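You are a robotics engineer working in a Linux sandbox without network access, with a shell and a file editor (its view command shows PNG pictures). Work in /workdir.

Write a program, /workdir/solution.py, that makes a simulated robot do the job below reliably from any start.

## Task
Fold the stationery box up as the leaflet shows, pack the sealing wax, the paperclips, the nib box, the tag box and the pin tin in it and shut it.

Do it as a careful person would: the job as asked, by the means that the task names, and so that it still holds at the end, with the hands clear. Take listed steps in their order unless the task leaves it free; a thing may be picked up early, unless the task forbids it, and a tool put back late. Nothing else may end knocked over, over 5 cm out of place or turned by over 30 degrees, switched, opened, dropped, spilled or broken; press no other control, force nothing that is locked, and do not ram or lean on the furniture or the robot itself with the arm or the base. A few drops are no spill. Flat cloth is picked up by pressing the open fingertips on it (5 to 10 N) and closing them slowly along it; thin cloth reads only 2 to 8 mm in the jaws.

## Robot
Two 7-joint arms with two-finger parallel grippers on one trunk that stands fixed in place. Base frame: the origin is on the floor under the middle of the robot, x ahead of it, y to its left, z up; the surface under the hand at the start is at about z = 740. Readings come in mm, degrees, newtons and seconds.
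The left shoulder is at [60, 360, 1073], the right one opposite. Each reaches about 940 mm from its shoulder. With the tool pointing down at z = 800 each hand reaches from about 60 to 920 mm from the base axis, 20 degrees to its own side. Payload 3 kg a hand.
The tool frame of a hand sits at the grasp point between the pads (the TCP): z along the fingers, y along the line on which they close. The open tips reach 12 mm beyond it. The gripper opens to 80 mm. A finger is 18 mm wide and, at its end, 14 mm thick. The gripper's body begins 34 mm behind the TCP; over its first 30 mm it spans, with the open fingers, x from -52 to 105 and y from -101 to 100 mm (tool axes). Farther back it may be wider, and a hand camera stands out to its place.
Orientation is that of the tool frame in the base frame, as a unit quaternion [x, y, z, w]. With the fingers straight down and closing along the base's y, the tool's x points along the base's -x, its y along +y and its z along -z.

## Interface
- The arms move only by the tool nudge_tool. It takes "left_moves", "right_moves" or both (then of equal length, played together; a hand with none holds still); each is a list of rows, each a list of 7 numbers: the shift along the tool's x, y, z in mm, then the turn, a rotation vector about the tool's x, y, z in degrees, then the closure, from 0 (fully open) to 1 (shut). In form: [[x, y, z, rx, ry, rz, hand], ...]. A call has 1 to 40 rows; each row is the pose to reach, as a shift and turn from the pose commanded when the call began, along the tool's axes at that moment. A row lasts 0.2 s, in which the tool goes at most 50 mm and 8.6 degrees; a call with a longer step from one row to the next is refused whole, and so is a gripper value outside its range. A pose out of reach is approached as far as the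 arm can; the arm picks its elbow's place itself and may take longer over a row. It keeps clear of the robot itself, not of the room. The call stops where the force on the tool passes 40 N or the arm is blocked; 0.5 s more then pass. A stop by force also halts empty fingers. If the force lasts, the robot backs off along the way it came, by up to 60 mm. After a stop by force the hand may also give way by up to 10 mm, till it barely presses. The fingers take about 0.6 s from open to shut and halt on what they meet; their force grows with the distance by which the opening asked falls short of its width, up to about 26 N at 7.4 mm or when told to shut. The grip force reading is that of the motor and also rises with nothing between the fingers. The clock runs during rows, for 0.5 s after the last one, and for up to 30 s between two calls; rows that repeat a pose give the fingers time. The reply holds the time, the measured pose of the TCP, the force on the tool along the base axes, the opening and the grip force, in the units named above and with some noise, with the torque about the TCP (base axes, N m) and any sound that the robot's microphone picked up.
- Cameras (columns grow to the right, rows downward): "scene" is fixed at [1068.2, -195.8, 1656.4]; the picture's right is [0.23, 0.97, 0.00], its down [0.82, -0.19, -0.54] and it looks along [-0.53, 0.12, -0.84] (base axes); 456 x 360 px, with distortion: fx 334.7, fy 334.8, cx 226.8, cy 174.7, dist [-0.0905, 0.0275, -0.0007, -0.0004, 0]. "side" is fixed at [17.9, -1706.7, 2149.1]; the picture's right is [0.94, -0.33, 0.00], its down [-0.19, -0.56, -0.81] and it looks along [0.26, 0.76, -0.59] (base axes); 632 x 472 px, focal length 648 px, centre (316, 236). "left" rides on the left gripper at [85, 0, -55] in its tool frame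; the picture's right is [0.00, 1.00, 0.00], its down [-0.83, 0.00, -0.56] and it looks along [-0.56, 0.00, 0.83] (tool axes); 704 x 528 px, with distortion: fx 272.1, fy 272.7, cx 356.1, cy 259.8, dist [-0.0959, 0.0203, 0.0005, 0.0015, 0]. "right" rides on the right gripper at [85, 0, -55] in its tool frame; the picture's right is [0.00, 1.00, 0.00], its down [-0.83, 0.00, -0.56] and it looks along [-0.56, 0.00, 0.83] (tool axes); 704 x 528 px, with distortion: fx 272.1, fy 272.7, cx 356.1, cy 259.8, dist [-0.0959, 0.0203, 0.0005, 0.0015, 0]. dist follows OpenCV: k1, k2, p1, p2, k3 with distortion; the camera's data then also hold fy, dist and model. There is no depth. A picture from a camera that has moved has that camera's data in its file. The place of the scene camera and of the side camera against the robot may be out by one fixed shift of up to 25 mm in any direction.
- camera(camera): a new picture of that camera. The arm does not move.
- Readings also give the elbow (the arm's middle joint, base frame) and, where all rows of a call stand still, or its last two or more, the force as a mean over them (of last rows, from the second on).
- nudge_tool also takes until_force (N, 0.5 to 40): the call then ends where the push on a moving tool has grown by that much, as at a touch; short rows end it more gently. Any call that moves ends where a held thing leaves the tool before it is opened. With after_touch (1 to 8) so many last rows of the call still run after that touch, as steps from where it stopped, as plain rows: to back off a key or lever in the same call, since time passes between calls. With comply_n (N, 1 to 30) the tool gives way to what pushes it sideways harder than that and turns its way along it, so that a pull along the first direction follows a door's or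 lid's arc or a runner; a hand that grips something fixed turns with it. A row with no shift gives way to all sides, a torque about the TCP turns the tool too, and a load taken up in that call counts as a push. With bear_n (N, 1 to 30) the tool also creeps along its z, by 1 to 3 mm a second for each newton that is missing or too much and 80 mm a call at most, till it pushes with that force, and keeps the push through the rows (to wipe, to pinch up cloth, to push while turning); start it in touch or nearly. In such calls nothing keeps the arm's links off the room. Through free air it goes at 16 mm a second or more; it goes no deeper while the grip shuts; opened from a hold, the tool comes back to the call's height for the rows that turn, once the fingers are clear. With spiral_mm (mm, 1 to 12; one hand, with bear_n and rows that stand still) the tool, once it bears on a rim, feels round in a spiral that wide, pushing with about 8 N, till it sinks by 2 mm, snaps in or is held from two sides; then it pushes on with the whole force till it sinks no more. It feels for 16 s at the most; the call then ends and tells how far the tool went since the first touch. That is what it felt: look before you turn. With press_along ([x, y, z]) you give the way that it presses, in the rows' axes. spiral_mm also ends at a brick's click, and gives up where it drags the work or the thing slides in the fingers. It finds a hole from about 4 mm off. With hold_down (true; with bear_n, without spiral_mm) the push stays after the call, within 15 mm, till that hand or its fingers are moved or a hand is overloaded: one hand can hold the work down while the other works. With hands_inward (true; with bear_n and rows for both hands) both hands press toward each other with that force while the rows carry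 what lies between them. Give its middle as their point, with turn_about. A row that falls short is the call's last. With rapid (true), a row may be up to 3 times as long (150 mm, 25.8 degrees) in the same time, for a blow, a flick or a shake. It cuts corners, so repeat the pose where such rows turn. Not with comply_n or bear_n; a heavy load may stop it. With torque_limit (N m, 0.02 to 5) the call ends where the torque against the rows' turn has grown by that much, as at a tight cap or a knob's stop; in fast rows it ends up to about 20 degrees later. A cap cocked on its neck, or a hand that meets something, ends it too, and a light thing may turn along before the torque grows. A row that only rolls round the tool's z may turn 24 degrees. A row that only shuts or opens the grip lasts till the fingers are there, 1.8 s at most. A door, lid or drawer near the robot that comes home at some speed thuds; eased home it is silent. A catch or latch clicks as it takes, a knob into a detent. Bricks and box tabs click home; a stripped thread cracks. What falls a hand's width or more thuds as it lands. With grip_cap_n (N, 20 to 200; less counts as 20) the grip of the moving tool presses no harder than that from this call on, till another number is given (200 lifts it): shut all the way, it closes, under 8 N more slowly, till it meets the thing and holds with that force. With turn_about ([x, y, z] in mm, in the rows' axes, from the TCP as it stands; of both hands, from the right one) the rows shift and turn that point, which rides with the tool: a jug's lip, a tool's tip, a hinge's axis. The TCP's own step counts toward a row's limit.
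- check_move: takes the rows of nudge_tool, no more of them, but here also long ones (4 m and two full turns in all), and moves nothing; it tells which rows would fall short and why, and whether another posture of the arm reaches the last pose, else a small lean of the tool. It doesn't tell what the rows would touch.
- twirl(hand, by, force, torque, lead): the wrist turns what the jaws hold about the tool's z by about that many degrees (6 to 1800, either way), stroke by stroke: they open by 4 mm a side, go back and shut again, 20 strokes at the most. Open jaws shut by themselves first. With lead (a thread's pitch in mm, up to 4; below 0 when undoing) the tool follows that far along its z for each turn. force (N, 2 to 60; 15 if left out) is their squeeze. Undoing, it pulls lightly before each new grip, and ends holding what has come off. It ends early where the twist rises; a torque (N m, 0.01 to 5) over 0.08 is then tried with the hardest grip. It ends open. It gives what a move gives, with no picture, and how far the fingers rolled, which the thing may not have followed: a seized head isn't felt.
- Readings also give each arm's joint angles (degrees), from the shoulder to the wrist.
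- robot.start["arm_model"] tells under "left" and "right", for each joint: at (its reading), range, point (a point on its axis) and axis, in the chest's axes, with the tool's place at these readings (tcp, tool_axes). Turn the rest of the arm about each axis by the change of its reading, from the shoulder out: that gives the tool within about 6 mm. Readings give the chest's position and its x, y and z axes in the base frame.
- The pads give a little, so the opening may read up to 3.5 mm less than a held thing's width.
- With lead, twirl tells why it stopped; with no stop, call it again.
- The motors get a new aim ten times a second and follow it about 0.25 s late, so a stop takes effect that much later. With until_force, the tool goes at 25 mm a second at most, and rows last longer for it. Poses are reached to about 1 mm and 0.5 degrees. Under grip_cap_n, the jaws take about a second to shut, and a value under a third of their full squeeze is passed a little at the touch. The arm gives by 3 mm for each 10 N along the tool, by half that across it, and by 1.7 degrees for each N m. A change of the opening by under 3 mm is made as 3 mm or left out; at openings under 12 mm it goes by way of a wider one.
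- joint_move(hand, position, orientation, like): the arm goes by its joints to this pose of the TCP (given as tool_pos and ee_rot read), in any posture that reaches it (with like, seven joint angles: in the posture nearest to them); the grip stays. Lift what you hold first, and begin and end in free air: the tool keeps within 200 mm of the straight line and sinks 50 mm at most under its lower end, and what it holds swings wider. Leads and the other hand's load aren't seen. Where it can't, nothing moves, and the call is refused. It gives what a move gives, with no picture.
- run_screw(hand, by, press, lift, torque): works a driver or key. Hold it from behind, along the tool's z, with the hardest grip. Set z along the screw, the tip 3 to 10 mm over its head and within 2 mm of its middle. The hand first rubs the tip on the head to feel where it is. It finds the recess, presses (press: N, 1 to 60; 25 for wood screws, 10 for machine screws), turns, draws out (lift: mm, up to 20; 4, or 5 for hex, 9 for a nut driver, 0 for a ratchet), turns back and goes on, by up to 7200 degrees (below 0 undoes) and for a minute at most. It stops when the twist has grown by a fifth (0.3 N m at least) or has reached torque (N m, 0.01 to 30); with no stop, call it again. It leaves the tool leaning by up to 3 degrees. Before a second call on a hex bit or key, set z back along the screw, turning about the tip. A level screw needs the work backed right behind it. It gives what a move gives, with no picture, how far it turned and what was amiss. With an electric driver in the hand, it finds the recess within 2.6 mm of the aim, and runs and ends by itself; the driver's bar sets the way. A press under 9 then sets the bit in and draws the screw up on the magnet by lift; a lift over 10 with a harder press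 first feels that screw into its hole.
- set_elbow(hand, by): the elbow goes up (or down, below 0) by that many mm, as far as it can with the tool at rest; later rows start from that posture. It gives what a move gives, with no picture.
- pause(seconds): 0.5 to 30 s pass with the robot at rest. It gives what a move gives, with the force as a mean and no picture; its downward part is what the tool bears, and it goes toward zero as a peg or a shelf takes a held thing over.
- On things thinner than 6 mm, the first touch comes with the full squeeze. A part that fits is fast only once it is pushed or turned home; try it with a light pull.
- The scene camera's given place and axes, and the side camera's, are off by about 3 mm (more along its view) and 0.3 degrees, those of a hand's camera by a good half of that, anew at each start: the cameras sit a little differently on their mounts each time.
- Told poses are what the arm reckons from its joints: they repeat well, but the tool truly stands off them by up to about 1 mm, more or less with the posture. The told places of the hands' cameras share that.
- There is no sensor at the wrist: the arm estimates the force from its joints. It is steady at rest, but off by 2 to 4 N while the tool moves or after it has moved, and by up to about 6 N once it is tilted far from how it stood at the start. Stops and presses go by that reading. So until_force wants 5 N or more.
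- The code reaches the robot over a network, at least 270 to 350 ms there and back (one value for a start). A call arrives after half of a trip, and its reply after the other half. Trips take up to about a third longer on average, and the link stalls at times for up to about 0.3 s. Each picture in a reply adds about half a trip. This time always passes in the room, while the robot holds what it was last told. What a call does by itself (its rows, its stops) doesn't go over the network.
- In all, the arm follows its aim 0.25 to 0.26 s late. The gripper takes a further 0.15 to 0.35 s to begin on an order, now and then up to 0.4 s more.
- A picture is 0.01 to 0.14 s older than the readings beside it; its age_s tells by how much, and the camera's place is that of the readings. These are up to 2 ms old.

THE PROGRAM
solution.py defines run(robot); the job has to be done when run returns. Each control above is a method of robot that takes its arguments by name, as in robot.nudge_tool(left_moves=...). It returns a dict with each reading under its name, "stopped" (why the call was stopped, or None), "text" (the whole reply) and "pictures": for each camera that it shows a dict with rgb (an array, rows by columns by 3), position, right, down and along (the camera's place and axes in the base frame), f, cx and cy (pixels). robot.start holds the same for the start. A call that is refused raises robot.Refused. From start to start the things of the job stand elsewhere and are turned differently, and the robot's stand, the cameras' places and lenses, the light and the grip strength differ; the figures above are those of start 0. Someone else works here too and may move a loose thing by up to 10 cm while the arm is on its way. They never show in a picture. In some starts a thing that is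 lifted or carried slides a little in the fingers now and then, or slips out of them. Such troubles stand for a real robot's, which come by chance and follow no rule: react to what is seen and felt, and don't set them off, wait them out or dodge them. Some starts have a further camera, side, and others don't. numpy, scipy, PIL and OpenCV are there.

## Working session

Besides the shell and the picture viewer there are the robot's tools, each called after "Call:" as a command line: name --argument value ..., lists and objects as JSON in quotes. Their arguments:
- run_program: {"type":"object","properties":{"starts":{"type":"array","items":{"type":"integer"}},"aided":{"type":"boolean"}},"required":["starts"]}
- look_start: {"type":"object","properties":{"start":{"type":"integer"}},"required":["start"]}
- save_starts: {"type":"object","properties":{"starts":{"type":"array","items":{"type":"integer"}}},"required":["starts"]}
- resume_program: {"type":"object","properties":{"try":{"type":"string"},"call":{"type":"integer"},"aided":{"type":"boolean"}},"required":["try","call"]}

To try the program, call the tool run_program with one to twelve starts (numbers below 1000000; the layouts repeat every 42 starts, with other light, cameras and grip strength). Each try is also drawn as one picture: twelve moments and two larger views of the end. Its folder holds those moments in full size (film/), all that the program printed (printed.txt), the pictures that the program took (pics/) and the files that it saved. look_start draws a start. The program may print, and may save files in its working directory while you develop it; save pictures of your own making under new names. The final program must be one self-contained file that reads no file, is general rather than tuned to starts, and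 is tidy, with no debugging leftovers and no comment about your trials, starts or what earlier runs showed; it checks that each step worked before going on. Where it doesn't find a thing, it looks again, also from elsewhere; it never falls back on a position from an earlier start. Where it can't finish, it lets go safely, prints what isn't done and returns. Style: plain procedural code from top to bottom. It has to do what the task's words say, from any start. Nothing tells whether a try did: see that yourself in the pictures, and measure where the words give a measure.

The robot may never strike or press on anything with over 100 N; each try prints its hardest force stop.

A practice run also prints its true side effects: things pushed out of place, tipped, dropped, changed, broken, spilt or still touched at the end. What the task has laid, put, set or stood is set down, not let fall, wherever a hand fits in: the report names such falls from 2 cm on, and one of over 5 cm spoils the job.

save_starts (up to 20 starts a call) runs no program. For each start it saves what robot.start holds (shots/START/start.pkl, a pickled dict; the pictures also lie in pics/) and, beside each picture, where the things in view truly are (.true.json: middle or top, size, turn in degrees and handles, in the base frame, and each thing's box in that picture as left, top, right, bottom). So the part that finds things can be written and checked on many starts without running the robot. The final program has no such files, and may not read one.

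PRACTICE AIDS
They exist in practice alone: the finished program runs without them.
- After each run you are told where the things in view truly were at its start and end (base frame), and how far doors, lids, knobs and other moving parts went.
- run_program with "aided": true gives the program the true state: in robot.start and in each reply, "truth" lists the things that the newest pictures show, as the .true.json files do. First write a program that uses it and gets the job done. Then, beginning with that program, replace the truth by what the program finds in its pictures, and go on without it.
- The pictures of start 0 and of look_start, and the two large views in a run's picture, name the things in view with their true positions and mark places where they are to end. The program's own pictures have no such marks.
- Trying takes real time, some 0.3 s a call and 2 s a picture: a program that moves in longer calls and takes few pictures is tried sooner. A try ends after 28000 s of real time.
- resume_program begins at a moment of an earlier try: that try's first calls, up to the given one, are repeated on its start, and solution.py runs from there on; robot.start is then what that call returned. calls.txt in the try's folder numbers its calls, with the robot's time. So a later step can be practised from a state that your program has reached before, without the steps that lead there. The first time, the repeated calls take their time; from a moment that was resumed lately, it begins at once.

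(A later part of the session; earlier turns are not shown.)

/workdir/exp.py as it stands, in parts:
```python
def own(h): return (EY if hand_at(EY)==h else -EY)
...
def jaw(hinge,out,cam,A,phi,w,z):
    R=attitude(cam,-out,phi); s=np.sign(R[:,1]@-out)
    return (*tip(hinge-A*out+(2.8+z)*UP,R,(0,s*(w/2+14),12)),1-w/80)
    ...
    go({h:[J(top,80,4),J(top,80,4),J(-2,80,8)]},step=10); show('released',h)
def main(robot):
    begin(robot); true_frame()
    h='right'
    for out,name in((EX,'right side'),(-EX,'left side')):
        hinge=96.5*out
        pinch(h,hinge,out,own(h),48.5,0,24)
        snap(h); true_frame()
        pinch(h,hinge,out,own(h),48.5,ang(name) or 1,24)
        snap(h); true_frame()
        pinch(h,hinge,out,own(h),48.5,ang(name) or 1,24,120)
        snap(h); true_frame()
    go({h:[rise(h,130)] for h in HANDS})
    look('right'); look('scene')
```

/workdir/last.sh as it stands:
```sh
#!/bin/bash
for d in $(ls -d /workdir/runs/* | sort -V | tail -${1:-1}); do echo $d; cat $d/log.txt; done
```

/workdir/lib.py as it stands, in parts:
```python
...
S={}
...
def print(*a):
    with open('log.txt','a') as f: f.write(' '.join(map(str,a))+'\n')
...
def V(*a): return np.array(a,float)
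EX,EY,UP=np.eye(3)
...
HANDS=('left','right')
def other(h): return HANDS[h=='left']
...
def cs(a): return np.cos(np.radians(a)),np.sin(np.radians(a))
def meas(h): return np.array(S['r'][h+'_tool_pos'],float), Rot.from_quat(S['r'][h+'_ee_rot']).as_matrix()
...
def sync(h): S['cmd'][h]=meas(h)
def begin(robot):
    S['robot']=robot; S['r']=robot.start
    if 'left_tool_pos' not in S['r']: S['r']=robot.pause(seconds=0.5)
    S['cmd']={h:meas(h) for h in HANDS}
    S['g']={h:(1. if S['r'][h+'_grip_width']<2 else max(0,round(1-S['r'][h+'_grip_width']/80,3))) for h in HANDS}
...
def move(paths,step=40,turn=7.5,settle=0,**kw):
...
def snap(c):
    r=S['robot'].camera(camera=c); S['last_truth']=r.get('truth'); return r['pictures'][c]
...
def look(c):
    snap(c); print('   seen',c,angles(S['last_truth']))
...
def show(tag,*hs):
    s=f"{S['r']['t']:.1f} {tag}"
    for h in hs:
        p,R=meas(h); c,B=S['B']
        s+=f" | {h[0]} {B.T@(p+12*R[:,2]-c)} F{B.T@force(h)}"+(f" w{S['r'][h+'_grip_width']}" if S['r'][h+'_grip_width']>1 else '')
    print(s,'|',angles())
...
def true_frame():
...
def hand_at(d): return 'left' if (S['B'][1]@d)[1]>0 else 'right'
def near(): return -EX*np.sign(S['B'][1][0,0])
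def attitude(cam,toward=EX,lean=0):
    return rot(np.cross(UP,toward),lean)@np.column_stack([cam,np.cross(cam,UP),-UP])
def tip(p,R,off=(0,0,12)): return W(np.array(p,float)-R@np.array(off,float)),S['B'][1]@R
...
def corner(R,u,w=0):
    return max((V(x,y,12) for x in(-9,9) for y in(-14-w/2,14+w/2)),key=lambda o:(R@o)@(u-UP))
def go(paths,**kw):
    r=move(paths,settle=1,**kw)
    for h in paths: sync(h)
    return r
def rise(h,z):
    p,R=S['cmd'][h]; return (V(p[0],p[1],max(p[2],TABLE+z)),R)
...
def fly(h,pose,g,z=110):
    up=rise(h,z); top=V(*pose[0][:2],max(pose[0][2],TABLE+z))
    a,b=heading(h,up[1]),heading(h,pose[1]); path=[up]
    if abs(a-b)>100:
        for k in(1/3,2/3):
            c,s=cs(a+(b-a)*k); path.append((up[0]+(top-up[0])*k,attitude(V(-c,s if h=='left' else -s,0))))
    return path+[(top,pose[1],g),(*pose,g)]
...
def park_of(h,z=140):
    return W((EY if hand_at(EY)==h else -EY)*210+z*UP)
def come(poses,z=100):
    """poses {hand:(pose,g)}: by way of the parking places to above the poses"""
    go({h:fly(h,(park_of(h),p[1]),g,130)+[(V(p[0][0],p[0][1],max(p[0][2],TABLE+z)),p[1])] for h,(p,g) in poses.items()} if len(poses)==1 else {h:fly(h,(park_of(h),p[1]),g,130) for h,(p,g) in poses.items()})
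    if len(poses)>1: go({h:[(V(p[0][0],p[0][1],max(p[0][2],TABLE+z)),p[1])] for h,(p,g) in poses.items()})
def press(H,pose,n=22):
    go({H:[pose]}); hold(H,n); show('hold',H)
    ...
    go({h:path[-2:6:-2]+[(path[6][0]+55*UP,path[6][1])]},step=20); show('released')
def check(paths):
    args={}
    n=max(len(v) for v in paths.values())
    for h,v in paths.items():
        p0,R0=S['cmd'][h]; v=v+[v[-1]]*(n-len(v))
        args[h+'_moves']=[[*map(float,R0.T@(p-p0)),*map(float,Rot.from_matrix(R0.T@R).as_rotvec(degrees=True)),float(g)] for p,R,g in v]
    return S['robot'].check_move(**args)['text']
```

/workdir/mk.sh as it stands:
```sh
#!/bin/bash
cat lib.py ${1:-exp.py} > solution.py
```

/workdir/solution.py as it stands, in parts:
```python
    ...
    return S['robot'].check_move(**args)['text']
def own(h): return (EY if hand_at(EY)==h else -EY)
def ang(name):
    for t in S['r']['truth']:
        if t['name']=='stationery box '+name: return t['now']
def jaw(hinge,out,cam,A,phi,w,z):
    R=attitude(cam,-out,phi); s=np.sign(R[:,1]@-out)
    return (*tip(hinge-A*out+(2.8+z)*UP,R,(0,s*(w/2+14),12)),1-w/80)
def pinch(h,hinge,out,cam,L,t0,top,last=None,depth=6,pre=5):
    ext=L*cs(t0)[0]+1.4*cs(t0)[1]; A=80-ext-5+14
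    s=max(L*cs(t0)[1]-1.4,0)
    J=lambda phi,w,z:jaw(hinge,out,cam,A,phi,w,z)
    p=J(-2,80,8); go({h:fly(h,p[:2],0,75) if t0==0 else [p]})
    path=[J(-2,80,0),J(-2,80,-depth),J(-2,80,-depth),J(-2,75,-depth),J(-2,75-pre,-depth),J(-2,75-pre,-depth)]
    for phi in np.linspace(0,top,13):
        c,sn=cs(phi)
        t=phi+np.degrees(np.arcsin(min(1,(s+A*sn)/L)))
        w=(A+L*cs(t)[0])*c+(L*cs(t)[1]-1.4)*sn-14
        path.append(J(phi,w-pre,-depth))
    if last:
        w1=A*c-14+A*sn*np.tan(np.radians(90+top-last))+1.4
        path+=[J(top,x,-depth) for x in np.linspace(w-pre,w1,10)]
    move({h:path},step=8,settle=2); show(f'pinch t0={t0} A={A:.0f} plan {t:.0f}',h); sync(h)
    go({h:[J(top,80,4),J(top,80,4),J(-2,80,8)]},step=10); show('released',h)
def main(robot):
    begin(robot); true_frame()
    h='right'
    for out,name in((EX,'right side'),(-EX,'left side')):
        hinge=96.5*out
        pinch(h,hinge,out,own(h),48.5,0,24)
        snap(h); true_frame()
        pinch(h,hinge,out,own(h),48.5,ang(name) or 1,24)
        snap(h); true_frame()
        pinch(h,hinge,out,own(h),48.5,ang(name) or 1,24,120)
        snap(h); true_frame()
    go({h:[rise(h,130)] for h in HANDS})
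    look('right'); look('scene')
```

Call:
run_program --starts '[0]' --aided true

```text
start 0: the program ran to its end; ended at 71 s after 27 calls; force stops 0; side effects: none; picture: runs/028_start0/film.png
truly, at the start (base frame, mm): stationery box middle [556.0, -35.0, 741.0], turned -8.0 degrees; sealing wax middle [571.0, -381.0, 749.0], turned -118.0 degrees; stationery box inside top [556.0, -33.0, 743.0], turned -8.0 degrees; paperclips middle [728.0, -227.0, 750.0], turned -100.0 degrees; nib box middle [554.0, 385.0, 749.0], turned 87.0 degrees; tag box middle [782.0, 302.0, 749.0], turned -51.0 degrees; pin tin middle [695.0, -416.0, 750.0], turned -120.0 degrees; stationery box lid middle [586.0, 169.0, 741.0], turned to 0.0 degrees (shut 90.0, open 0.0); stationery box back wall middle [571.0, 70.0, 741.0], turned to -0.0 degrees (shut 90.0, open 0.0); stationery box left lid wing middle [477.0, 188.0, 741.0], turned to 0.0 degrees (shut 90.0, open 0.0); stationery box left back ear middle [452.0, 87.0, 741.0], turned to 0.0 degrees (shut 90.0, open 0.0); stationery box inner wall middle [532.0, -193.0, 741.0], turned to 0.0 degrees (shut 90.0, open 0.0); stationery box lid flap middle [599.0, 264.0, 741.0], turned to 0.0 degrees (shut 90.0, open 0.0); stationery box wall top middle [536.0, -166.0, 741.0], turned to -0.0 degrees (shut 90.0, open 0.0); stationery box right lid wing middle [695.0, 156.0, 741.0], turned to 0.0 degrees (shut 90.0, open 0.0); stationery box right back ear middle [690.0, 52.0, 741.0], turned to 0.0 degrees (shut 90.0, open 0.0)
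truly, at the end (base frame, mm): stationery box middle [556.0, -38.0, 742.0], turned -8.0 degrees; sealing wax middle [571.0, -381.0, 749.0], turned -118.0 degrees; stationery box inside top [556.0, -37.0, 743.0], turned -8.0 degrees; paperclips middle [728.0, -227.0, 750.0], turned -100.0 degrees; nib box middle [554.0, 385.0, 749.0], turned 87.0 degrees; tag box middle [782.0, 302.0, 749.0], turned -51.0 degrees; pin tin middle [695.0, -416.0, 750.0], turned -120.0 degrees; stationery box left side middle [436.0, -21.0, 742.0], turned to 0.3 degrees (shut 90.0, open 0.0); stationery box left back ear middle [451.0, 83.0, 742.0], turned to 0.0 degrees (shut 90.0, open 0.0); stationery box left front ear middle [421.0, -128.0, 742.0], turned to 0.1 degrees (shut 90.0, open 0.0); stationery box front wall middle [541.0, -143.0, 742.0], turned to 0.1 degrees (shut 90.0, open 0.0); stationery box back wall middle [571.0, 66.0, 742.0], turned to 0.0 degrees (shut 90.0, open 0.0); stationery box wall top middle [537.0, -170.0, 742.0], turned to -0.0 degrees (shut 90.0, open 0.0); stationery box inner wall middle [533.0, -197.0, 742.0], turned to 0.0 degrees (shut 90.0, open 0.0); stationery box left lid wing middle [476.0, 185.0, 742.0], turned to 0.0 degrees (shut 90.0, open 0.0); stationery box lid middle [585.0, 166.0, 741.0], turned to -0.0 degrees (shut 90.0, open 0.0)
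truly, parts that move: stationery box lid turns from 90 (shut) to 0 (open) degrees: 0 at the start, 0 to 0 on the way, -0 at the end; stationery box back wall turns from 90 (shut) to 0 (open) degrees: -0 at the start, -0 to -0 on the way, 0 at the end; stationery box left lid wing turns from 90 (shut) to 0 (open) degrees: 0 at the start, 0 to 0 on the way, 0 at the end; stationery box left back ear turns from 90 (shut) to 0 (open) degrees: 0 at the start, 0 to 0 on the way, 0 at the end; stationery box inner wall turns from 90 (shut) to 0 (open) degrees: 0 at the start, 0 to 0 on the way, 0 at the end; stationery box lid flap turns from 90 (shut) to 0 (open) degrees: 0 at the start, 0 to 0 on the way, 0 at the end; stationery box wall top turns from 90 (shut) to 0 (open) degrees: -0 at the start, -0 to -0 on the way, -0 at the end; stationery box right lid wing turns from 90 (shut) to 0 (open) degrees: 0 at the start, 0 to 0 on the way, 0 at the end
```

```bash
cd /workdir; ./last.sh
```

```text
/workdir/runs/028_start0
8.9 pinch t0=0 A=40 plan 44 | r [99.2 -0.3 20.7] F[4.3 -1.5 8.8] w63.7 | @554,-34,-8 rs=0
11.4 released | r [108.7 -0.8 3.8] F[0.9 -0.5 0.3] w79.7 | @549,-33,-9 rs=0
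18.4 pinch t0=0.5 A=40 plan 44 | r [98.3 1.2 20.7] F[4.2 0.6 9.4] w63.4 | @547,-32,-8
21.0 released | r [108.8 -1.4 4.1] F[1.5 -0.6 0.5] w80.0 | @543,-33,-9
30.1 pinch t0=0.4 A=40 plan 44 | r [81.0 1.4 12.6] F[5.7 -1.1 9.2] w21.1 | @542,-32,-9 rs=1
32.9 released | r [108.4 -0.8 3.9] F[1.6 -0.5 0.1] w79.7 | @534,-33,-9 rs=1
42.9 pinch t0=0 A=40 plan 44 | r [-96.5 2.2 20.0] F[1.1 -1.9 13.0] w62.4 | @540,-31,-8 ls=1 rs=1
45.4 released | r [-110.6 -2.0 4.1] F[1.3 -0.1 0.5] w80.0 | @542,-33,-8 ls=1
52.6 pinch t0=1.3 A=40 plan 44 | r [-98.6 1.9 20.0] F[-1.4 -0.9 13.0] w64.3 | @546,-32,-8 ls=1 rs=1
55.1 released | r [-109.4 -1.9 4.2] F[1.6 -1.0 0.7] w80.0 | @548,-35,-8 ls=1
64.4 pinch t0=0.8 A=40 plan 44 | r [-79.5 2.1 11.8] F[-4.1 1.2 13.7] w20.8 | @551,-34,-9 rs=1
67.3 released | r [-109.3 -1.8 3.5] F[2.6 -0.4 0.8] w79.7 | @556,-38,-8
   seen right @556,-38,-8
   seen scene @556,-38,-8
```

```bash
cd /workdir; python3 - <<'E'
s=open('exp.py').read()
a=s.index("def main")
s=s[:a]+'''def main(robot):
    begin(robot); true_frame()
    h='right'; out=EX; hinge=96.5*out; cam=own(h); A=40
    J=lambda phi,w,z:jaw(hinge,out,cam,A,phi,w,z)
    go({h:fly(h,J(-2,80,8)[:2],0,75)})
    for phi in(-2,4,10):
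        snap(h); true_frame()
        path=[J(-2,80,0),J(-2,80,-6),J(-2,80,-6),J(-2,75,-6),J(-2,70,-6)]+[J(-2,68,-6)]*3+[J(x,68,-6) for x in np.arange(-2,phi+1,2)]
        move({h:path},step=8,settle=4); show(f'phi {phi}',h); print(S['r'][h+'_grip_force'],S['r'][h+'_moment'],np.degrees(np.arcsin(meas(h)[1][2,1])))
        snap(h); sync(h)
        go({h:[J(phi,80,4),J(phi,80,4),J(-2,80,8)]},step=10); show('released',h)
'''
open('exp.py','w').write(s)
E
./mk.sh
```

```text
(no output)
```

Call:
run_program --starts '[0]' --aided true

```text
start 0: the program ran to its end; ended at 25 s after 13 calls; force stops 0; side effects: none; picture: runs/029_start0/film.png
truly, at the start (base frame, mm): stationery box middle [556.0, -35.0, 741.0], turned -8.0 degrees; sealing wax middle [571.0, -381.0, 749.0], turned -118.0 degrees; stationery box inside top [556.0, -33.0, 743.0], turned -8.0 degrees; paperclips middle [728.0, -227.0, 750.0], turned -100.0 degrees; nib box middle [554.0, 385.0, 749.0], turned 87.0 degrees; tag box middle [782.0, 302.0, 749.0], turned -51.0 degrees; pin tin middle [695.0, -416.0, 750.0], turned -120.0 degrees; stationery box lid middle [586.0, 169.0, 741.0], turned to 0.0 degrees (shut 90.0, open 0.0); stationery box back wall middle [571.0, 70.0, 741.0], turned to -0.0 degrees (shut 90.0, open 0.0); stationery box left lid wing middle [477.0, 188.0, 741.0], turned to 0.0 degrees (shut 90.0, open 0.0); stationery box left back ear middle [452.0, 87.0, 741.0], turned to 0.0 degrees (shut 90.0, open 0.0); stationery box inner wall middle [532.0, -193.0, 741.0], turned to 0.0 degrees (shut 90.0, open 0.0); stationery box lid flap middle [599.0, 264.0, 741.0], turned to 0.0 degrees (shut 90.0, open 0.0); stationery box wall top middle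 [536.0, -166.0, 741.0], turned to -0.0 degrees (shut 90.0, open 0.0); stationery box right lid wing middle [695.0, 156.0, 741.0], turned to 0.0 degrees (shut 90.0, open 0.0); stationery box right back ear middle [690.0, 52.0, 741.0], turned to 0.0 degrees (shut 90.0, open 0.0)
truly, at the end (base frame, mm): stationery box middle [539.0, -30.0, 742.0], turned -9.0 degrees; sealing wax middle [571.0, -381.0, 749.0], turned -118.0 degrees; stationery box inside top [540.0, -29.0, 743.0], turned -9.0 degrees; paperclips middle [728.0, -227.0, 750.0], turned -100.0 degrees; nib box middle [554.0, 385.0, 749.0], turned 87.0 degrees; tag box middle [782.0, 302.0, 749.0], turned -51.0 degrees; pin tin middle [695.0, -416.0, 750.0], turned -120.0 degrees; stationery box right side middle [658.0, -50.0, 742.0], turned to 0.6 degrees (shut 90.0, open 0.0); stationery box right back ear middle [675.0, 54.0, 742.0], turned to 0.0 degrees (shut 90.0, open 0.0); stationery box right front ear middle [641.0, -156.0, 742.0], turned to 0.0 degrees (shut 90.0, open 0.0); stationery box back wall middle [556.0, 74.0, 742.0], turned to -0.0 degrees (shut 90.0, open 0.0); stationery box front wall middle [522.0, -135.0, 742.0], turned to 0.0 degrees (shut 90.0, open 0.0); stationery box wall top middle [518.0, -162.0, 742.0], turned to -0.0 degrees (shut 90.0, open 0.0); stationery box inner wall middle [513.0, -188.0, 742.0], turned to -0.0 degrees (shut 90.0, open 0.0); stationery box right lid wing middle [682.0, 158.0, 742.0], turned to 0.0 degrees (shut 90.0, open 0.0); stationery box left side middle [420.0, -11.0, 742.0], turned to 0.0 degrees (shut 90.0, open 0.0)
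truly, parts that move: stationery box lid turns from 90 (shut) to 0 (open) degrees: 0 at the start, 0 to 0 on the way, 0 at the end; stationery box back wall turns from 90 (shut) to 0 (open) degrees: -0 at the start, -0 to -0 on the way, -0 at the end; stationery box left lid wing turns from 90 (shut) to 0 (open) degrees: 0 at the start, 0 to 0 on the way, 0 at the end; stationery box left back ear turns from 90 (shut) to 0 (open) degrees: 0 at the start, 0 to 0 on the way, 0 at the end; stationery box inner wall turns from 90 (shut) to 0 (open) degrees: 0 at the start, 0 to 0 on the way, -0 at the end; stationery box lid flap turns from 90 (shut) to 0 (open) degrees: 0 at the start, 0 to 0 on the way, 0 at the end; stationery box wall top turns from 90 (shut) to 0 (open) degrees: -0 at the start, -0 to -0 on the way, -0 at the end; stationery box right lid wing turns from 90 (shut) to 0 (open) degrees: 0 at the start, 0 to 0 on the way, 0 at the end
```

```bash
cd /workdir; ./last.sh; d=$(ls -d runs/* | sort -V | tail -1); python3 -c "
import cv2,glob,numpy as np
f=sorted(glob.glob('$d/pics/0*_right.png'))[1:]
print(f)
im=[cv2.resize(cv2.imread(x)[290:430,170:540],None,fx=2,fy=2,interpolation=cv2.INTER_CUBIC) for x in f]
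cv2.imwrite('pics/a.png',np.vstack([np.hstack(im[i:i+2]) for i in range(0,6,2)]))"
```

```text
/workdir/runs/029_start0
8.1 phi -2 | r [108.4 1.3 2.1] F[6.5 -0.4 11.6] w71.0 | @555,-34,-8
6.7 [0.18, 0.17, -0.07] 1.8135677898562441
10.3 released | r [106.6 0.1 2.5] F[-0.2 2.1 2.2] w79.7 | @553,-34,-8
15.0 phi 4 | r [106.3 -0.9 5.3] F[4.8 -1.7 11.4] w68.8 | @550,-33,-9 rs=7
2.6 [0.2, 0.83, -0.26] -3.1932835839617
17.4 released | r [108.1 -0.4 3.4] F[2.6 -1.4 -0.5] w80.0 | @546,-32,-9 rs=0
22.6 phi 10 | r [105.7 0.5 10.4] F[3.6 -2.4 7.7] w67.2 | @543,-31,-9 rs=1
0.1 [0.21, 0.66, -0.44] -9.44045339167693
25.2 released | r [108.5 -0.1 3.4] F[1.2 0.7 -0.1] w80.0 | @539,-30,-9 rs=1
['runs/029_start0/pics/002_right.png', 'runs/029_start0/pics/005_right.png', 'runs/029_start0/pics/007_right.png', 'runs/029_start0/pics/010_right.png', 'runs/029_start0/pics/012_right.png', 'runs/029_start0/pics/015_right.png']
```

View /workdir/pics/a.png

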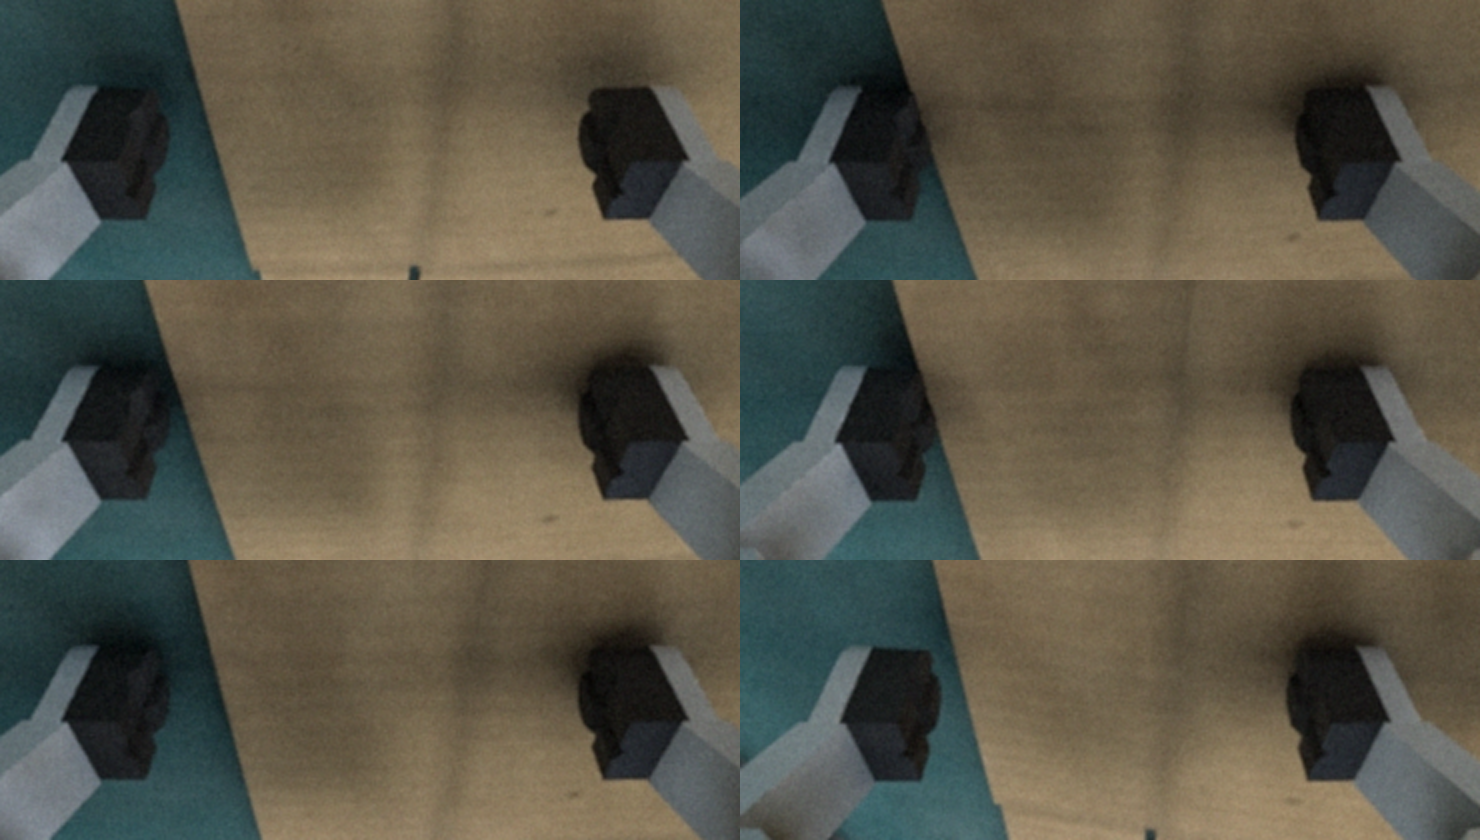

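```bash
cd /workdir; python3 - <<'E'
s=open('exp.py').read()
a=s.index("def main")
s=s[:a]+'''def main(robot):
    begin(robot); true_frame()
    h='right'; out=EX; hinge=96.5*out; cam=own(h); A=40
    J=lambda phi,w,z:jaw(hinge,out,cam,A,phi,w,z)
    go({h:fly(h,J(-2,80,8)[:2],0,75)})
    for phi,d,k in((4,11,0),(10,11,0),(10,11,.5),(22,11,.5),(22,11,.8)):
        snap(h); true_frame()
        path=[J(-2,80,0),J(-2,80,-d),J(-2,80,-d),J(-2,75,-d),J(-2,70,-d)]+[J(-2,68,-d)]*1+[J(x,68-k*(x+2),-d) for x in np.arange(-2,phi+1,2)]
        move({h:path},step=8,settle=3); show(f'phi {phi} d {d} k {k} cmd {68-k*(phi+2)}',h); print(S['r'][h+'_grip_force'],S['r'][h+'_moment'],np.degrees(np.arcsin(meas(h)[1][2,1])))
        w=68-k*(phi+2)
        go({h:[J(phi,w,4),J(phi,80,4),J(phi,80,4),J(-2,80,8)]},step=10); show('released',h)
        go({h:[J(-2,80,8)]})
'''
open('exp.py','w').write(s)
E
./mk.sh
```

```text
(no output)
```

Call:
run_program --starts '[0]' --aided true

```text
start 0: the program ran to its end; ended at 25 s after 11 calls; force stops 1, the hardest at 40 N; side effects: vr box is still touched; picture: runs/030_start0/film.png
truly, at the start (base frame, mm): stationery box middle [556.0, -35.0, 741.0], turned -8.0 degrees; sealing wax middle [571.0, -381.0, 749.0], turned -118.0 degrees; stationery box inside top [556.0, -33.0, 743.0], turned -8.0 degrees; paperclips middle [728.0, -227.0, 750.0], turned -100.0 degrees; nib box middle [554.0, 385.0, 749.0], turned 87.0 degrees; tag box middle [782.0, 302.0, 749.0], turned -51.0 degrees; pin tin middle [695.0, -416.0, 750.0], turned -120.0 degrees; stationery box lid middle [586.0, 169.0, 741.0], turned to 0.0 degrees (shut 90.0, open 0.0); stationery box back wall middle [571.0, 70.0, 741.0], turned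 to -0.0 degrees (shut 90.0, open 0.0); stationery box left lid wing middle [477.0, 188.0, 741.0], turned to 0.0 degrees (shut 90.0, open 0.0); stationery box left back ear middle [452.0, 87.0, 741.0], turned to 0.0 degrees (shut 90.0, open 0.0); stationery box inner wall middle [532.0, -193.0, 741.0], turned to 0.0 degrees (shut 90.0, open 0.0); stationery box lid flap middle [599.0, 264.0, 741.0], turned to 0.0 degrees (shut 90.0, open 0.0); stationery box wall top middle [536.0, -166.0, 741.0], turned to -0.0 degrees (shut 90.0, open 0.0); stationery box right lid wing middle [695.0, 156.0, 741.0], turned to 0.0 degrees (shut 90.0, open 0.0); stationery box right back ear middle [690.0, 52.0, 741.0], turned to 0.0 degrees (shut 90.0, open 0.0)
truly, at the end (base frame, mm): stationery box middle [537.0, -29.0, 741.0], turned -9.0 degrees; sealing wax middle [571.0, -381.0, 749.0], turned -118.0 degrees; stationery box inside top [537.0, -27.0, 743.0], turned -9.0 degrees; paperclips middle [728.0, -227.0, 750.0], turned -100.0 degrees; nib box middle [554.0, 385.0, 749.0], turned 87.0 degrees; tag box middle [782.0, 302.0, 749.0], turned -51.0 degrees; pin tin middle [695.0, -416.0, 750.0], turned -120.0 degrees; stationery box right side middle [656.0, -47.0, 742.0], turned to 0.0 degrees (shut 90.0, open 0.0); stationery box right back ear middle [672.0, 57.0, 742.0], turned to 0.0 degrees (shut 90.0, open 0.0); stationery box right front ear middle [640.0, -153.0, 742.0], turned to 0.0 degrees (shut 90.0, open 0.0); stationery box back wall middle [553.0, 76.0, 741.0], turned to 0.0 degrees (shut 90.0, open 0.0); stationery box front wall middle [521.0, -134.0, 742.0], turned to 0.0 degrees (shut 90.0, open 0.0); stationery box wall top middle [517.0, -161.0,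 742.0], turned to -0.0 degrees (shut 90.0, open 0.0); stationery box inner wall middle [513.0, -187.0, 742.0], turned to 0.0 degrees (shut 90.0, open 0.0); stationery box right lid wing middle [677.0, 161.0, 742.0], turned to 0.0 degrees (shut 90.0, open 0.0); stationery box lid middle [568.0, 175.0, 741.0], turned to -0.0 degrees (shut 90.0, open 0.0)
truly, parts that move: stationery box lid turns from 90 (shut) to 0 (open) degrees: 0 at the start, 0 to 0 on the way, -0 at the end; stationery box back wall turns from 90 (shut) to 0 (open) degrees: -0 at the start, -0 to -0 on the way, 0 at the end; stationery box left lid wing turns from 90 (shut) to 0 (open) degrees: 0 at the start, 0 to 0 on the way, 0 at the end; stationery box left back ear turns from 90 (shut) to 0 (open) degrees: 0 at the start, 0 to 0 on the way, 0 at the end; stationery box inner wall turns from 90 (shut) to 0 (open) degrees: 0 at the start, 0 to 0 on the way, 0 at the end; stationery box lid flap turns from 90 (shut) to 0 (open) degrees: 0 at the start, 0 to 0 on the way, 0 at the end; stationery box wall top turns from 90 (shut) to 0 (open) degrees: -0 at the start, -0 to -0 on the way, -0 at the end; stationery box right lid wing turns from 90 (shut) to 0 (open) degrees: 0 at the start, 0 to 0 on the way, 0 at the end
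```

```bash
cd /workdir; ./last.sh
```

```text
/workdir/runs/030_start0
8.2 phi 4 d 11 k 0 cmd 68 | r [108.3 1.4 5.3] F[7.7 -2.4 16.3] w70.7 | @555,-34,-8 rs=7
8.1 [0.21, 1.0, -0.05] -2.973097694098911
10.3 released | r [110.2 0.2 8.8] F[1.7 0.4 0.1] w79.7 | @550,-33,-8
16.9 phi 10 d 11 k 0 cmd 68 | r [105.6 1.6 9.2] F[3.7 -2.6 16.2] w66.9 | @549,-32,-8
0.1 [0.3, 0.88, -0.12] -9.010091144940613
19.2 released | r [110.5 0.4 9.0] F[1.9 0.8 0.6] w80.0 | @547,-32,-9
   ! 24.9 ['stopped in row 15 (right hand): the force on the tool passed its limit at 40 N (the readings are from after the stop)']
     left elbow [137.1, 325.0, 1387.9] q [19.8, 0.4, 4.8, 125.7, 0.1, 53.9, 24.6]
     right elbow [325.0, -252.9, 1230.1] q [19.4, 46.7, 9.1, 99.6, -18.1, 31.0, -41.0]
24.9 ABORT | l [-28.5 168.9 269.7] F[0.1 0.8 0.4] w80.0 | r [107.2 1.4 7.8] F[2.1 -0.6 1.9] w67.2 | @537,-29,-9
```

```bash
cd /workdir; python3 - <<'E'
s=open('exp.py').read()
a=s.index("def main")
s=s[:a]+'''def main(robot):
    begin(robot); true_frame()
    h='right'; R=attitude(own(h))
    go({h:fly(h,tip(V(0,0,10),R),1,75)})
    for d in(3,6,9,12):
        move({h:[tip(V(0,0,2.8-d),R)]},step=3,settle=2); show(f'd {d}',h)
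        if d==9: print(S['r']['text'])
        S['r']=robot.pause(seconds=2); show('pause',h)
        move({h:[S['cmd'][h]]*3}); show('same',h)
        move({h:[S['cmd'][h]]*3}); show('same',h)
        move({h:[tip(V(0,0,15),R)]},settle=2); show('up 15',h); sync(h)
    # sideways drag on the card while pressing
    for lean,cam in((0,own(h)),(15,own(h)),(15,near())):
        R=attitude(cam,EX,lean); low=max((V(x,y,12) for x in(-9,9) for y in(-14,14)),key=lambda o:-(R@o)[2])
        go({h:[tip(V(-170,0,20),R,low)]})
        move({h:[tip(V(-170,0,-7),R,low)]},step=4,settle=2); show(f'table lean {lean}',h)
        move({h:[tip(V(-170,-15,-7),R,low)]},step=2); show('dragged',h)
        go({h:[tip(V(-170,-15,20),R,low)]})
'''
open('exp.py','w').write(s)
E
./mk.sh
```

```text
(no output)
```

Call:
run_program --starts '[4]' --aided true

```text
start 4: the program ran to its end; ended at 69 s after 33 calls; force stops 0; side effects: none; picture: runs/031_start4/film.png
truly, at the start (base frame, mm): stationery box middle [555.0, -100.0, 741.0], turned -10.0 degrees; sealing wax middle [614.0, -404.0, 749.0], turned 78.0 degrees; stationery box inside top [555.0, -99.0, 743.0], turned -10.0 degrees; paperclips middle [508.0, -334.0, 750.0], turned -104.0 degrees; nib box middle [540.0, 356.0, 749.0], turned -110.0 degrees; tag box middle [705.0, 324.0, 749.0], turned 107.0 degrees; pin tin middle [679.0, -314.0, 750.0], turned 120.0 degrees; stationery box lid flap middle [608.0, 197.0, 741.0], turned to 0.0 degrees (shut 90.0, open 0.0); stationery box lid middle [591.0, 103.0, 741.0], turned to 0.0 degrees (shut 90.0, open 0.0); stationery box right lid wing middle [701.0, 86.0, 741.0], turned to 0.0 degrees (shut 90.0, open 0.0); stationery box left lid wing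 middle [483.0, 125.0, 741.0], turned to 0.0 degrees (shut 90.0, open 0.0); stationery box inner wall middle [527.0, -258.0, 741.0], turned to 0.0 degrees (shut 90.0, open 0.0); stationery box wall top middle [532.0, -231.0, 741.0], turned to -0.0 degrees (shut 90.0, open 0.0); stationery box front wall middle [537.0, -204.0, 741.0], turned to -0.0 degrees (shut 90.0, open 0.0); stationery box right front ear middle [655.0, -227.0, 741.0], turned to -0.0 degrees (shut 90.0, open 0.0); stationery box back wall middle [574.0, 4.0, 741.0], turned to -0.0 degrees (shut 90.0, open 0.0)
truly, at the end (base frame, mm): stationery box middle [556.0, -99.0, 742.0], turned -10.0 degrees; sealing wax middle [614.0, -404.0, 749.0], turned 78.0 degrees; stationery box inside top [557.0, -98.0, 743.0], turned -10.0 degrees; paperclips middle [508.0, -334.0, 750.0], turned -104.0 degrees; nib box middle [540.0, 356.0, 749.0], turned -110.0 degrees; tag box middle [705.0, 324.0, 749.0], turned 107.0 degrees; pin tin middle [679.0, -314.0, 750.0], turned 120.0 degrees; stationery box left side middle [437.0, -78.0, 742.0], turned to 0.0 degrees (shut 90.0, open 0.0); stationery box left front ear middle [419.0, -184.0, 742.0], turned to 0.0 degrees (shut 90.0, open 0.0); stationery box left back ear middle [456.0, 26.0, 742.0], turned to 0.0 degrees (shut 90.0, open 0.0); stationery box front wall middle [538.0, -203.0, 742.0], turned to 0.0 degrees (shut 90.0, open 0.0); stationery box back wall middle [575.0, 5.0, 742.0], turned to -0.0 degrees (shut 90.0, open 0.0); stationery box wall top middle [533.0, -230.0, 742.0], turned to -0.0 degrees (shut 90.0, open 0.0); stationery box left lid wing middle [485.0, 126.0, 742.0], turned to 0.0 degrees (shut 90.0, open 0.0); stationery box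 inner wall middle [528.0, -257.0, 742.0], turned to -0.0 degrees (shut 90.0, open 0.0); stationery box lid flap middle [610.0, 198.0, 741.0], turned to 0.0 degrees (shut 90.0, open 0.0)
truly, parts that move: stationery box lid flap turns from 90 (shut) to 0 (open) degrees: 0 at the start, 0 to 0 on the way, 0 at the end; stationery box lid turns from 90 (shut) to 0 (open) degrees: 0 at the start, 0 to 0 on the way, 0 at the end; stationery box right lid wing turns from 90 (shut) to 0 (open) degrees: 0 at the start, 0 to 0 on the way, 0 at the end; stationery box left lid wing turns from 90 (shut) to 0 (open) degrees: 0 at the start, 0 to 0 on the way, 0 at the end; stationery box inner wall turns from 90 (shut) to 0 (open) degrees: 0 at the start, 0 to 0 on the way, -0 at the end; stationery box wall top turns from 90 (shut) to 0 (open) degrees: -0 at the start, -0 to -0 on the way, -0 at the end; stationery box front wall turns from 90 (shut) to 0 (open) degrees: -0 at the start, -0 to -0 on the way, 0 at the end; stationery box right front ear turns from 90 (shut) to 0 (open) degrees: -0 at the start, -0 to -0 on the way, 0 at the end
```

```bash
cd /workdir; ./last.sh
```

```text
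/workdir/runs/031_start4
5.8 d 3 | r [0.2 0.8 3.1] F[-2.7 -3.6 7.8] | @555,-100,-10
8.6 pause | r [0.2 0.8 3.1] F[-2.6 -3.4 7.7] | @555,-100,-10
10.0 same | r [0.3 0.8 3.1] F[-2.7 -3.3 7.7] | @555,-100,-10
11.4 same | r [0.3 0.8 3.1] F[-2.6 -3.3 7.7] | @555,-100,-10
12.8 up 15 | r [0.3 0.8 14.7] F[-0.9 -0.3 -0.3] | @555,-100,-10
15.2 d 6 | r [0.3 0.5 3.2] F[-2.8 -4.0 12.7] | @555,-100,-10
18.0 pause | r [0.3 0.5 3.2] F[-2.7 -3.9 12.6] | @555,-100,-10
19.4 same | r [0.3 0.5 3.2] F[-2.7 -3.8 12.7] | @555,-100,-10
20.8 same | r [0.3 0.5 3.2] F[-2.7 -3.8 12.6] | @555,-100,-10
22.3 up 15 | r [0.4 -0.4 15.1] F[-1.0 -0.7 -0.1] | @555,-100,-10
25.1 d 9 | r [0.4 -0.0 3.2] F[-7.3 -8.3 22.1] | @555,-100,-10
t: 25.1
left_tool_pos: [609.1, 189.2, 1007.3]
left_ee_rot: [0.0, 1.0, 0.0, 0.001]
left_force: [-0.2, -0.3, -0.9]
left_mean force: [-0.17, -0.24, -0.82]
left_moment: [-0.07, -0.14, 0.02]
left_grip_width: 80.1
left_grip_force: 0.0
left_joint angles: [11.5, 8.6, 6.0, 117.5, -1.1, 53.9, 18.0]
left_elbow: [184.0, 326.0, 1373.0]
right_tool_pos: [555.7, -100.5, 755.2]
right_ee_rot: [-0.641, 0.767, 0.002, 0.001]
right_force: [-8.7, -6.9, 22.1]
right_mean force: [-8.83, -6.99, 22.09]
right_moment: [-0.11, -0.14, -0.01]
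right_grip_width: 0.0
right_grip_force: 30.6
right_joint angles: [15.2, 35.7, 10.9, 122.2, -15.6, 23.4, -41.4]
right_elbow: [297.1, -279.0, 1281.9]
right joints allow a turn about the tool's z of: [210.0, -200.0]
chest position: [-0.4, -0.1, 1073.1]
chest axes: [[1.0, 0.0, 0.0005], [0.0, 1.0, 0.0001], [-0.0005, -0.0001, 1.0]]
27.9 pause | r [0.5 0.1 3.2] F[-7.0 -8.0 21.9] | @556,-100,-10
29.3 same | r [0.5 0.2 3.2] F[-7.0 -7.7 21.8] | @556,-100,-10
30.7 same | r [0.5 0.2 3.2] F[-6.7 -7.4 21.7] | @556,-100,-10
32.2 up 15 | r [-0.8 -0.0 15.2] F[-1.3 -0.8 -1.2] | @555,-100,-10
35.4 d 12 | r [0.6 1.0 3.0] F[-9.2 -8.7 29.7] | @556,-99,-10
38.2 pause | r [0.8 1.2 3.0] F[-8.6 -8.1 29.4] | @556,-99,-10
39.6 same | r [0.8 1.3 3.0] F[-7.7 -6.9 29.1] | @556,-99,-10
41.0 same | r [0.9 1.3 3.0] F[-7.5 -6.7 28.9] | @556,-99,-10
42.5 up 15 | r [0.2 0.6 14.8] F[-0.1 -0.6 -1.1] | @556,-99,-10
47.1 table lean 0 | r [-184.0 -8.3 -6.7] F[-1.0 -0.8 0.8] | @556,-99,-10
49.5 dragged | r [-184.2 -23.0 -6.6] F[-0.2 0.1 -1.7] | @556,-99,-10
55.0 table lean 15 | r [-183.1 -8.8 -4.0] F[-1.3 -1.1 0.4] | @556,-99,-10
57.4 dragged | r [-183.0 -23.6 -3.5] F[0.0 0.4 -0.4] | @556,-99,-10
64.8 table lean 15 | r [-178.9 13.9 -4.3] F[-0.7 1.0 0.0] | @556,-99,-10
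67.2 dragged | r [-179.1 -0.6 -4.5] F[1.1 2.0 1.2] | @556,-99,-10
```

```bash
cd /workdir
python3 - <<'E'
s=open('exp.py').read()
a=s.index("def main")
s=s[:a]+'''def main(robot):
    begin(robot); true_frame()
    for h,hinge,out,cam,L,n,d,pre in(('right',V(96.5,0,0),EX,-EY,48.5,4,9,7),('right',V(-96.5,0,0),-EX,-EY,48.5,4,9,4),('left',V(92,215,0),EX,EY,40,4,7,7),('left',V(-92,215,0),-EX,EY,40,8,9,7),('left',V(0,282.7,0),EY,-EX,40,4,9,10)):
        A=80-L-5+14
        J=lambda phi,w,z:jaw(hinge,out,cam,A,phi,w,z)
        go({h:fly(h,J(-2,80,8)[:2],0,75)})
        snap(h); true_frame()
        w=75-pre
        path=[J(-2,80,0),J(-2,80,-d),J(-2,80,-d),J(-2,75,-d),J(-2,w,-d),J(-2,w,-d)]+[J(x,w-(x+2)*.12,-d) for x in np.linspace(-2,24,n+1)]
        move({h:path},step=15,turn=8); show(f'n {n} d {d} pre {pre}',h); print(S['r'][h+'_grip_force'])
        go({h:[J(24,w,4),J(24,80,4),J(24,80,4),J(-2,80,8)]},step=10); show('released',h)
        go({h:[(park_of(h),S['cmd'][h][1])]})
'''
open('exp.py','w').write(s)
E
./mk.sh
```

```text
(no output)
```

Call:
run_program --starts '[0]' --aided true

```text
start 0: the program ran to its end; ended at 18 s after 8 calls; force stops 1, the hardest at 46 N; side effects: none; picture: runs/032_start0/film.png
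truly, at the start (base frame, mm): stationery box middle [556.0, -35.0, 741.0], turned -8.0 degrees; sealing wax middle [571.0, -381.0, 749.0], turned -118.0 degrees; stationery box inside top [556.0, -33.0, 743.0], turned -8.0 degrees; paperclips middle [728.0, -227.0, 750.0], turned -100.0 degrees; nib box middle [554.0, 385.0, 749.0], turned 87.0 degrees; tag box middle [782.0, 302.0, 749.0], turned -51.0 degrees; pin tin middle [695.0, -416.0, 750.0], turned -120.0 degrees; stationery box lid middle [586.0, 169.0, 741.0], turned to 0.0 degrees (shut 90.0, open 0.0); stationery box back wall middle [571.0, 70.0, 741.0], turned to -0.0 degrees (shut 90.0, open 0.0); stationery box left lid wing middle [477.0, 188.0, 741.0], turned to 0.0 degrees (shut 90.0, open 0.0); stationery box left back ear middle [452.0, 87.0, 741.0], turned to 0.0 degrees (shut 90.0, open 0.0); stationery box inner wall middle [532.0, -193.0, 741.0], turned to 0.0 degrees (shut 90.0, open 0.0); stationery box lid flap middle [599.0, 264.0, 741.0], turned to 0.0 degrees (shut 90.0, open 0.0); stationery box wall top middle [536.0, -166.0, 741.0], turned to -0.0 degrees (shut 90.0, open 0.0); stationery box right lid wing middle [695.0, 156.0, 741.0], turned to 0.0 degrees (shut 90.0, open 0.0); stationery box right back ear middle [690.0, 52.0, 741.0], turned to 0.0 degrees (shut 90.0, open 0.0)
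truly, at the end (base frame, mm): stationery box middle [546.0, -33.0, 742.0], turned -9.0 degrees; sealing wax middle [571.0, -381.0, 749.0], turned -118.0 degrees; stationery box inside top [547.0, -31.0, 743.0], turned -9.0 degrees; paperclips middle [728.0, -227.0, 750.0], turned -100.0 degrees; nib box middle [554.0, 385.0, 749.0], turned 87.0 degrees; tag box middle [782.0, 302.0, 749.0], turned -51.0 degrees; pin tin middle [695.0, -416.0, 750.0], turned -120.0 degrees; stationery box left side middle [427.0, -14.0, 742.0], turned to 0.0 degrees (shut 90.0, open 0.0); stationery box left back ear middle [444.0, 90.0, 742.0], turned to 0.0 degrees (shut 90.0, open 0.0); stationery box left front ear middle [411.0, -120.0, 742.0], turned to 0.0 degrees (shut 90.0, open 0.0); stationery box back wall middle [563.0, 71.0, 741.0], turned to -0.0 degrees (shut 90.0, open 0.0); stationery box front wall middle [530.0, -138.0, 742.0], turned to 0.0 degrees (shut 90.0, open 0.0); stationery box wall top middle [526.0, -165.0, 742.0], turned to 0.0 degrees (shut 90.0, open 0.0); stationery box inner wall middle [522.0, -191.0, 742.0], turned to 0.0 degrees (shut 90.0, open 0.0); stationery box left lid wing middle [470.0, 191.0, 742.0], turned to 0.0 degrees (shut 90.0, open 0.0); stationery box right side middle [666.0, -52.0, 742.0], turned to 0.0 degrees (shut 90.0, open 0.0)
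truly, parts that move: stationery box lid turns from 90 (shut) to 0 (open) degrees: 0 at the start, 0 to 0 on the way, -0 at the end; stationery box back wall turns from 90 (shut) to 0 (open) degrees: -0 at the start, -0 to -0 on the way, -0 at the end; stationery box left lid wing turns from 90 (shut) to 0 (open) degrees: 0 at the start, 0 to 0 on the way, 0 at the end; stationery box left back ear turns from 90 (shut) to 0 (open) degrees: 0 at the start, 0 to 0 on the way, 0 at the end; stationery box inner wall turns from 90 (shut) to 0 (open) degrees: 0 at the start, 0 to 0 on the way, 0 at the end; stationery box lid flap turns from 90 (shut) to 0 (open) degrees: 0 at the start, 0 to 0 on the way, 0 at the end; stationery box wall top turns from 90 (shut) to 0 (open) degrees: -0 at the start, -0 to -0 on the way, 0 at the end; stationery box right lid wing turns from 90 (shut) to 0 (open) degrees: 0 at the start, 0 to 0 on the way, 0 at the end
```

```bash
cd /workdir; ./last.sh
```

```text
/workdir/runs/032_start0
7.5 n 4 d 9 pre 7 | r [100.6 0.6 20.3] F[4.6 -1.3 12.8] w63.7 | @553,-34,-9
0.0
10.2 released | r [110.2 -0.7 8.9] F[1.5 -0.2 0.0] w80.0 | @547,-33,-9
   ! 17.8 ['stopped in row 3 (right hand): the force on the tool passed its limit at 46 N (the readings are from after the stop)']
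     left elbow [137.1, 325.0, 1387.9] q [19.8, 0.4, 4.8, 125.7, 0.1, 53.9, 24.6]
     right elbow [261.0, -238.8, 1299.8] q [26.7, 31.6, 12.2, 131.8, -26.4, 17.5, -19.1]
17.8 ABORT | l [-30.1 169.6 269.7] F[1.4 0.7 1.4] w80.0 | r [-107.9 0.7 2.1] F[2.8 0.3 2.0] w80.0 | @546,-33,-9
```

```bash
cd /workdir
python3 - <<'E'
s=open('lib.py').read()
a=s.index("def press("); b=s.index("def check(")
s=s[:a]+'''def own(h): return (EY if hand_at(EY)==h else -EY)
def unit(v): return v/np.linalg.norm(v)
def ang(name):
    for t in S['r']['truth']:
        if t['name']=='stationery box '+name: return t['now']
def lowest(R,w=0): return min((R@V(x,y,12))[2] for x in(-9,9) for y in(-14-w/2,14+w/2))-(R@V(0,0,12))[2]
def stand(p,R,w,z=2.8): return tip(p+(z-lowest(R,w))*UP,R)
def press(H,pose,depth=8):
    move({H:[(pose[0]+6*UP,pose[1])]}); move({H:[(pose[0]-depth*UP,pose[1])]},step=3,settle=1); show('hold',H)
def arc(hinge,u,R,radii,angles_):
    off=corner(R,u)
    return [tip(hinge+r*(-u*cs(a)[0]+UP*cs(a)[1])-0.3*UP,R,off) for r,a in zip(radii,angles_)]
def swing(h,hinge,u,L,R,last,pre=6,dwell=1):
    off=corner(R,u); out=hinge-u*(L+8)
    move({h:[tip(out+8*UP,R,off)]},step=20); move({h:[tip(out+3*u-0.3*UP,R,off)]},step=4)
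    A=np.array([0,0,*np.linspace(0,last,int(last/6)+1)])
    move({h:arc(hinge,u,R,np.interp(A,[60,110],[L-pre,L-8]),A)},step=7,settle=dwell); show(f'swing {last}',h)
    back=[a for a in(130,110,90) if a<last]
    move({h:arc(hinge,u,R,[L-8]*len(back),back)+[tip(out+L*0.6*UP,R,off)]},step=15); show('released')
def fold_side(out,a1=160):
    u=-out; h=hand_at(out); H=other(h); o=own(h)
    R=attitude(near(),o,15); hinge=96.5*out+60*o
    ph,g=(stand(45*u-45*o,attitude(-o,-o,20),60),0.25) if out@near()>0 else (stand(25*u-72*o,attitude(u),80),0)
    come({H:(ph,g),h:(tip(hinge-56*u+12*UP,R,corner(R,u)),1)})
    press(H,ph)
    snap(h); true_frame()
    swing(h,hinge,u,48.5,R,45); true_frame()
    swing(h,hinge,u,48.5,R,a1,dwell=8)
def fold_ear(h,out,end,a1,lean=5):
    R=attitude(near(),end,12); path=[]
    c,s=cs(lean); up=out*s+UP*c; inn=-out*c+UP*s
    hinge=96.5*out+78.1*end+1.4*UP
    pts=[V(x,y,0) for x in(-9,9) for y in(-14,14)]+[V(x,y,-16) for x in(-9,9) for y in(-18,18)]
    for a in np.linspace(-35,a1,20):
        c,s=cs(a)
        d=inn*s+end*c; n=-inn*c+end*s
        gap=1.4+max(-(R@p)@n for p in pts)
        path.append(tip(hinge+28*up+36*d+gap*n,R))
    move({h:fly(h,path[0],1,70)})
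    move({h:path},step=10,settle=2); show(f'ear {out[0]} {end[1]}',h)
    move({h:path[-2:8:-2]+[(path[8][0]+45*UP,path[8][1])]},step=20); show('released')
'''+s[b:]
s=s.replace('''def go(paths,**kw):
    r=move(paths,settle=1,**kw)
    for h in paths: sync(h)
    return r''','''def go(paths,**kw): return move(paths,settle=1,**kw)''')
open('lib.py','w').write(s)
E
cat > exp.py <<'E'
def main(robot):
    begin(robot); true_frame()
    fold_side(near()); fold_side(-near()); look('scene')
    for end in(-EY,EY):
        h=hand_at(end); H=other(h)
        ph=stand(-end*155,attitude(-end,-end,15),72)
        come({H:(ph,0.1),h:(tip(110*end+100*UP,attitude(near())),1)}); press(H,ph,6)
        for out in(near(),-near()):
            snap(h); true_frame(); fold_ear(h,out,end,155); look(h)
    go({h:[rise(h,130)] for h in HANDS})
    look('left'); look('right'); look('scene')
E
./mk.sh
```

```text
(no output)
```

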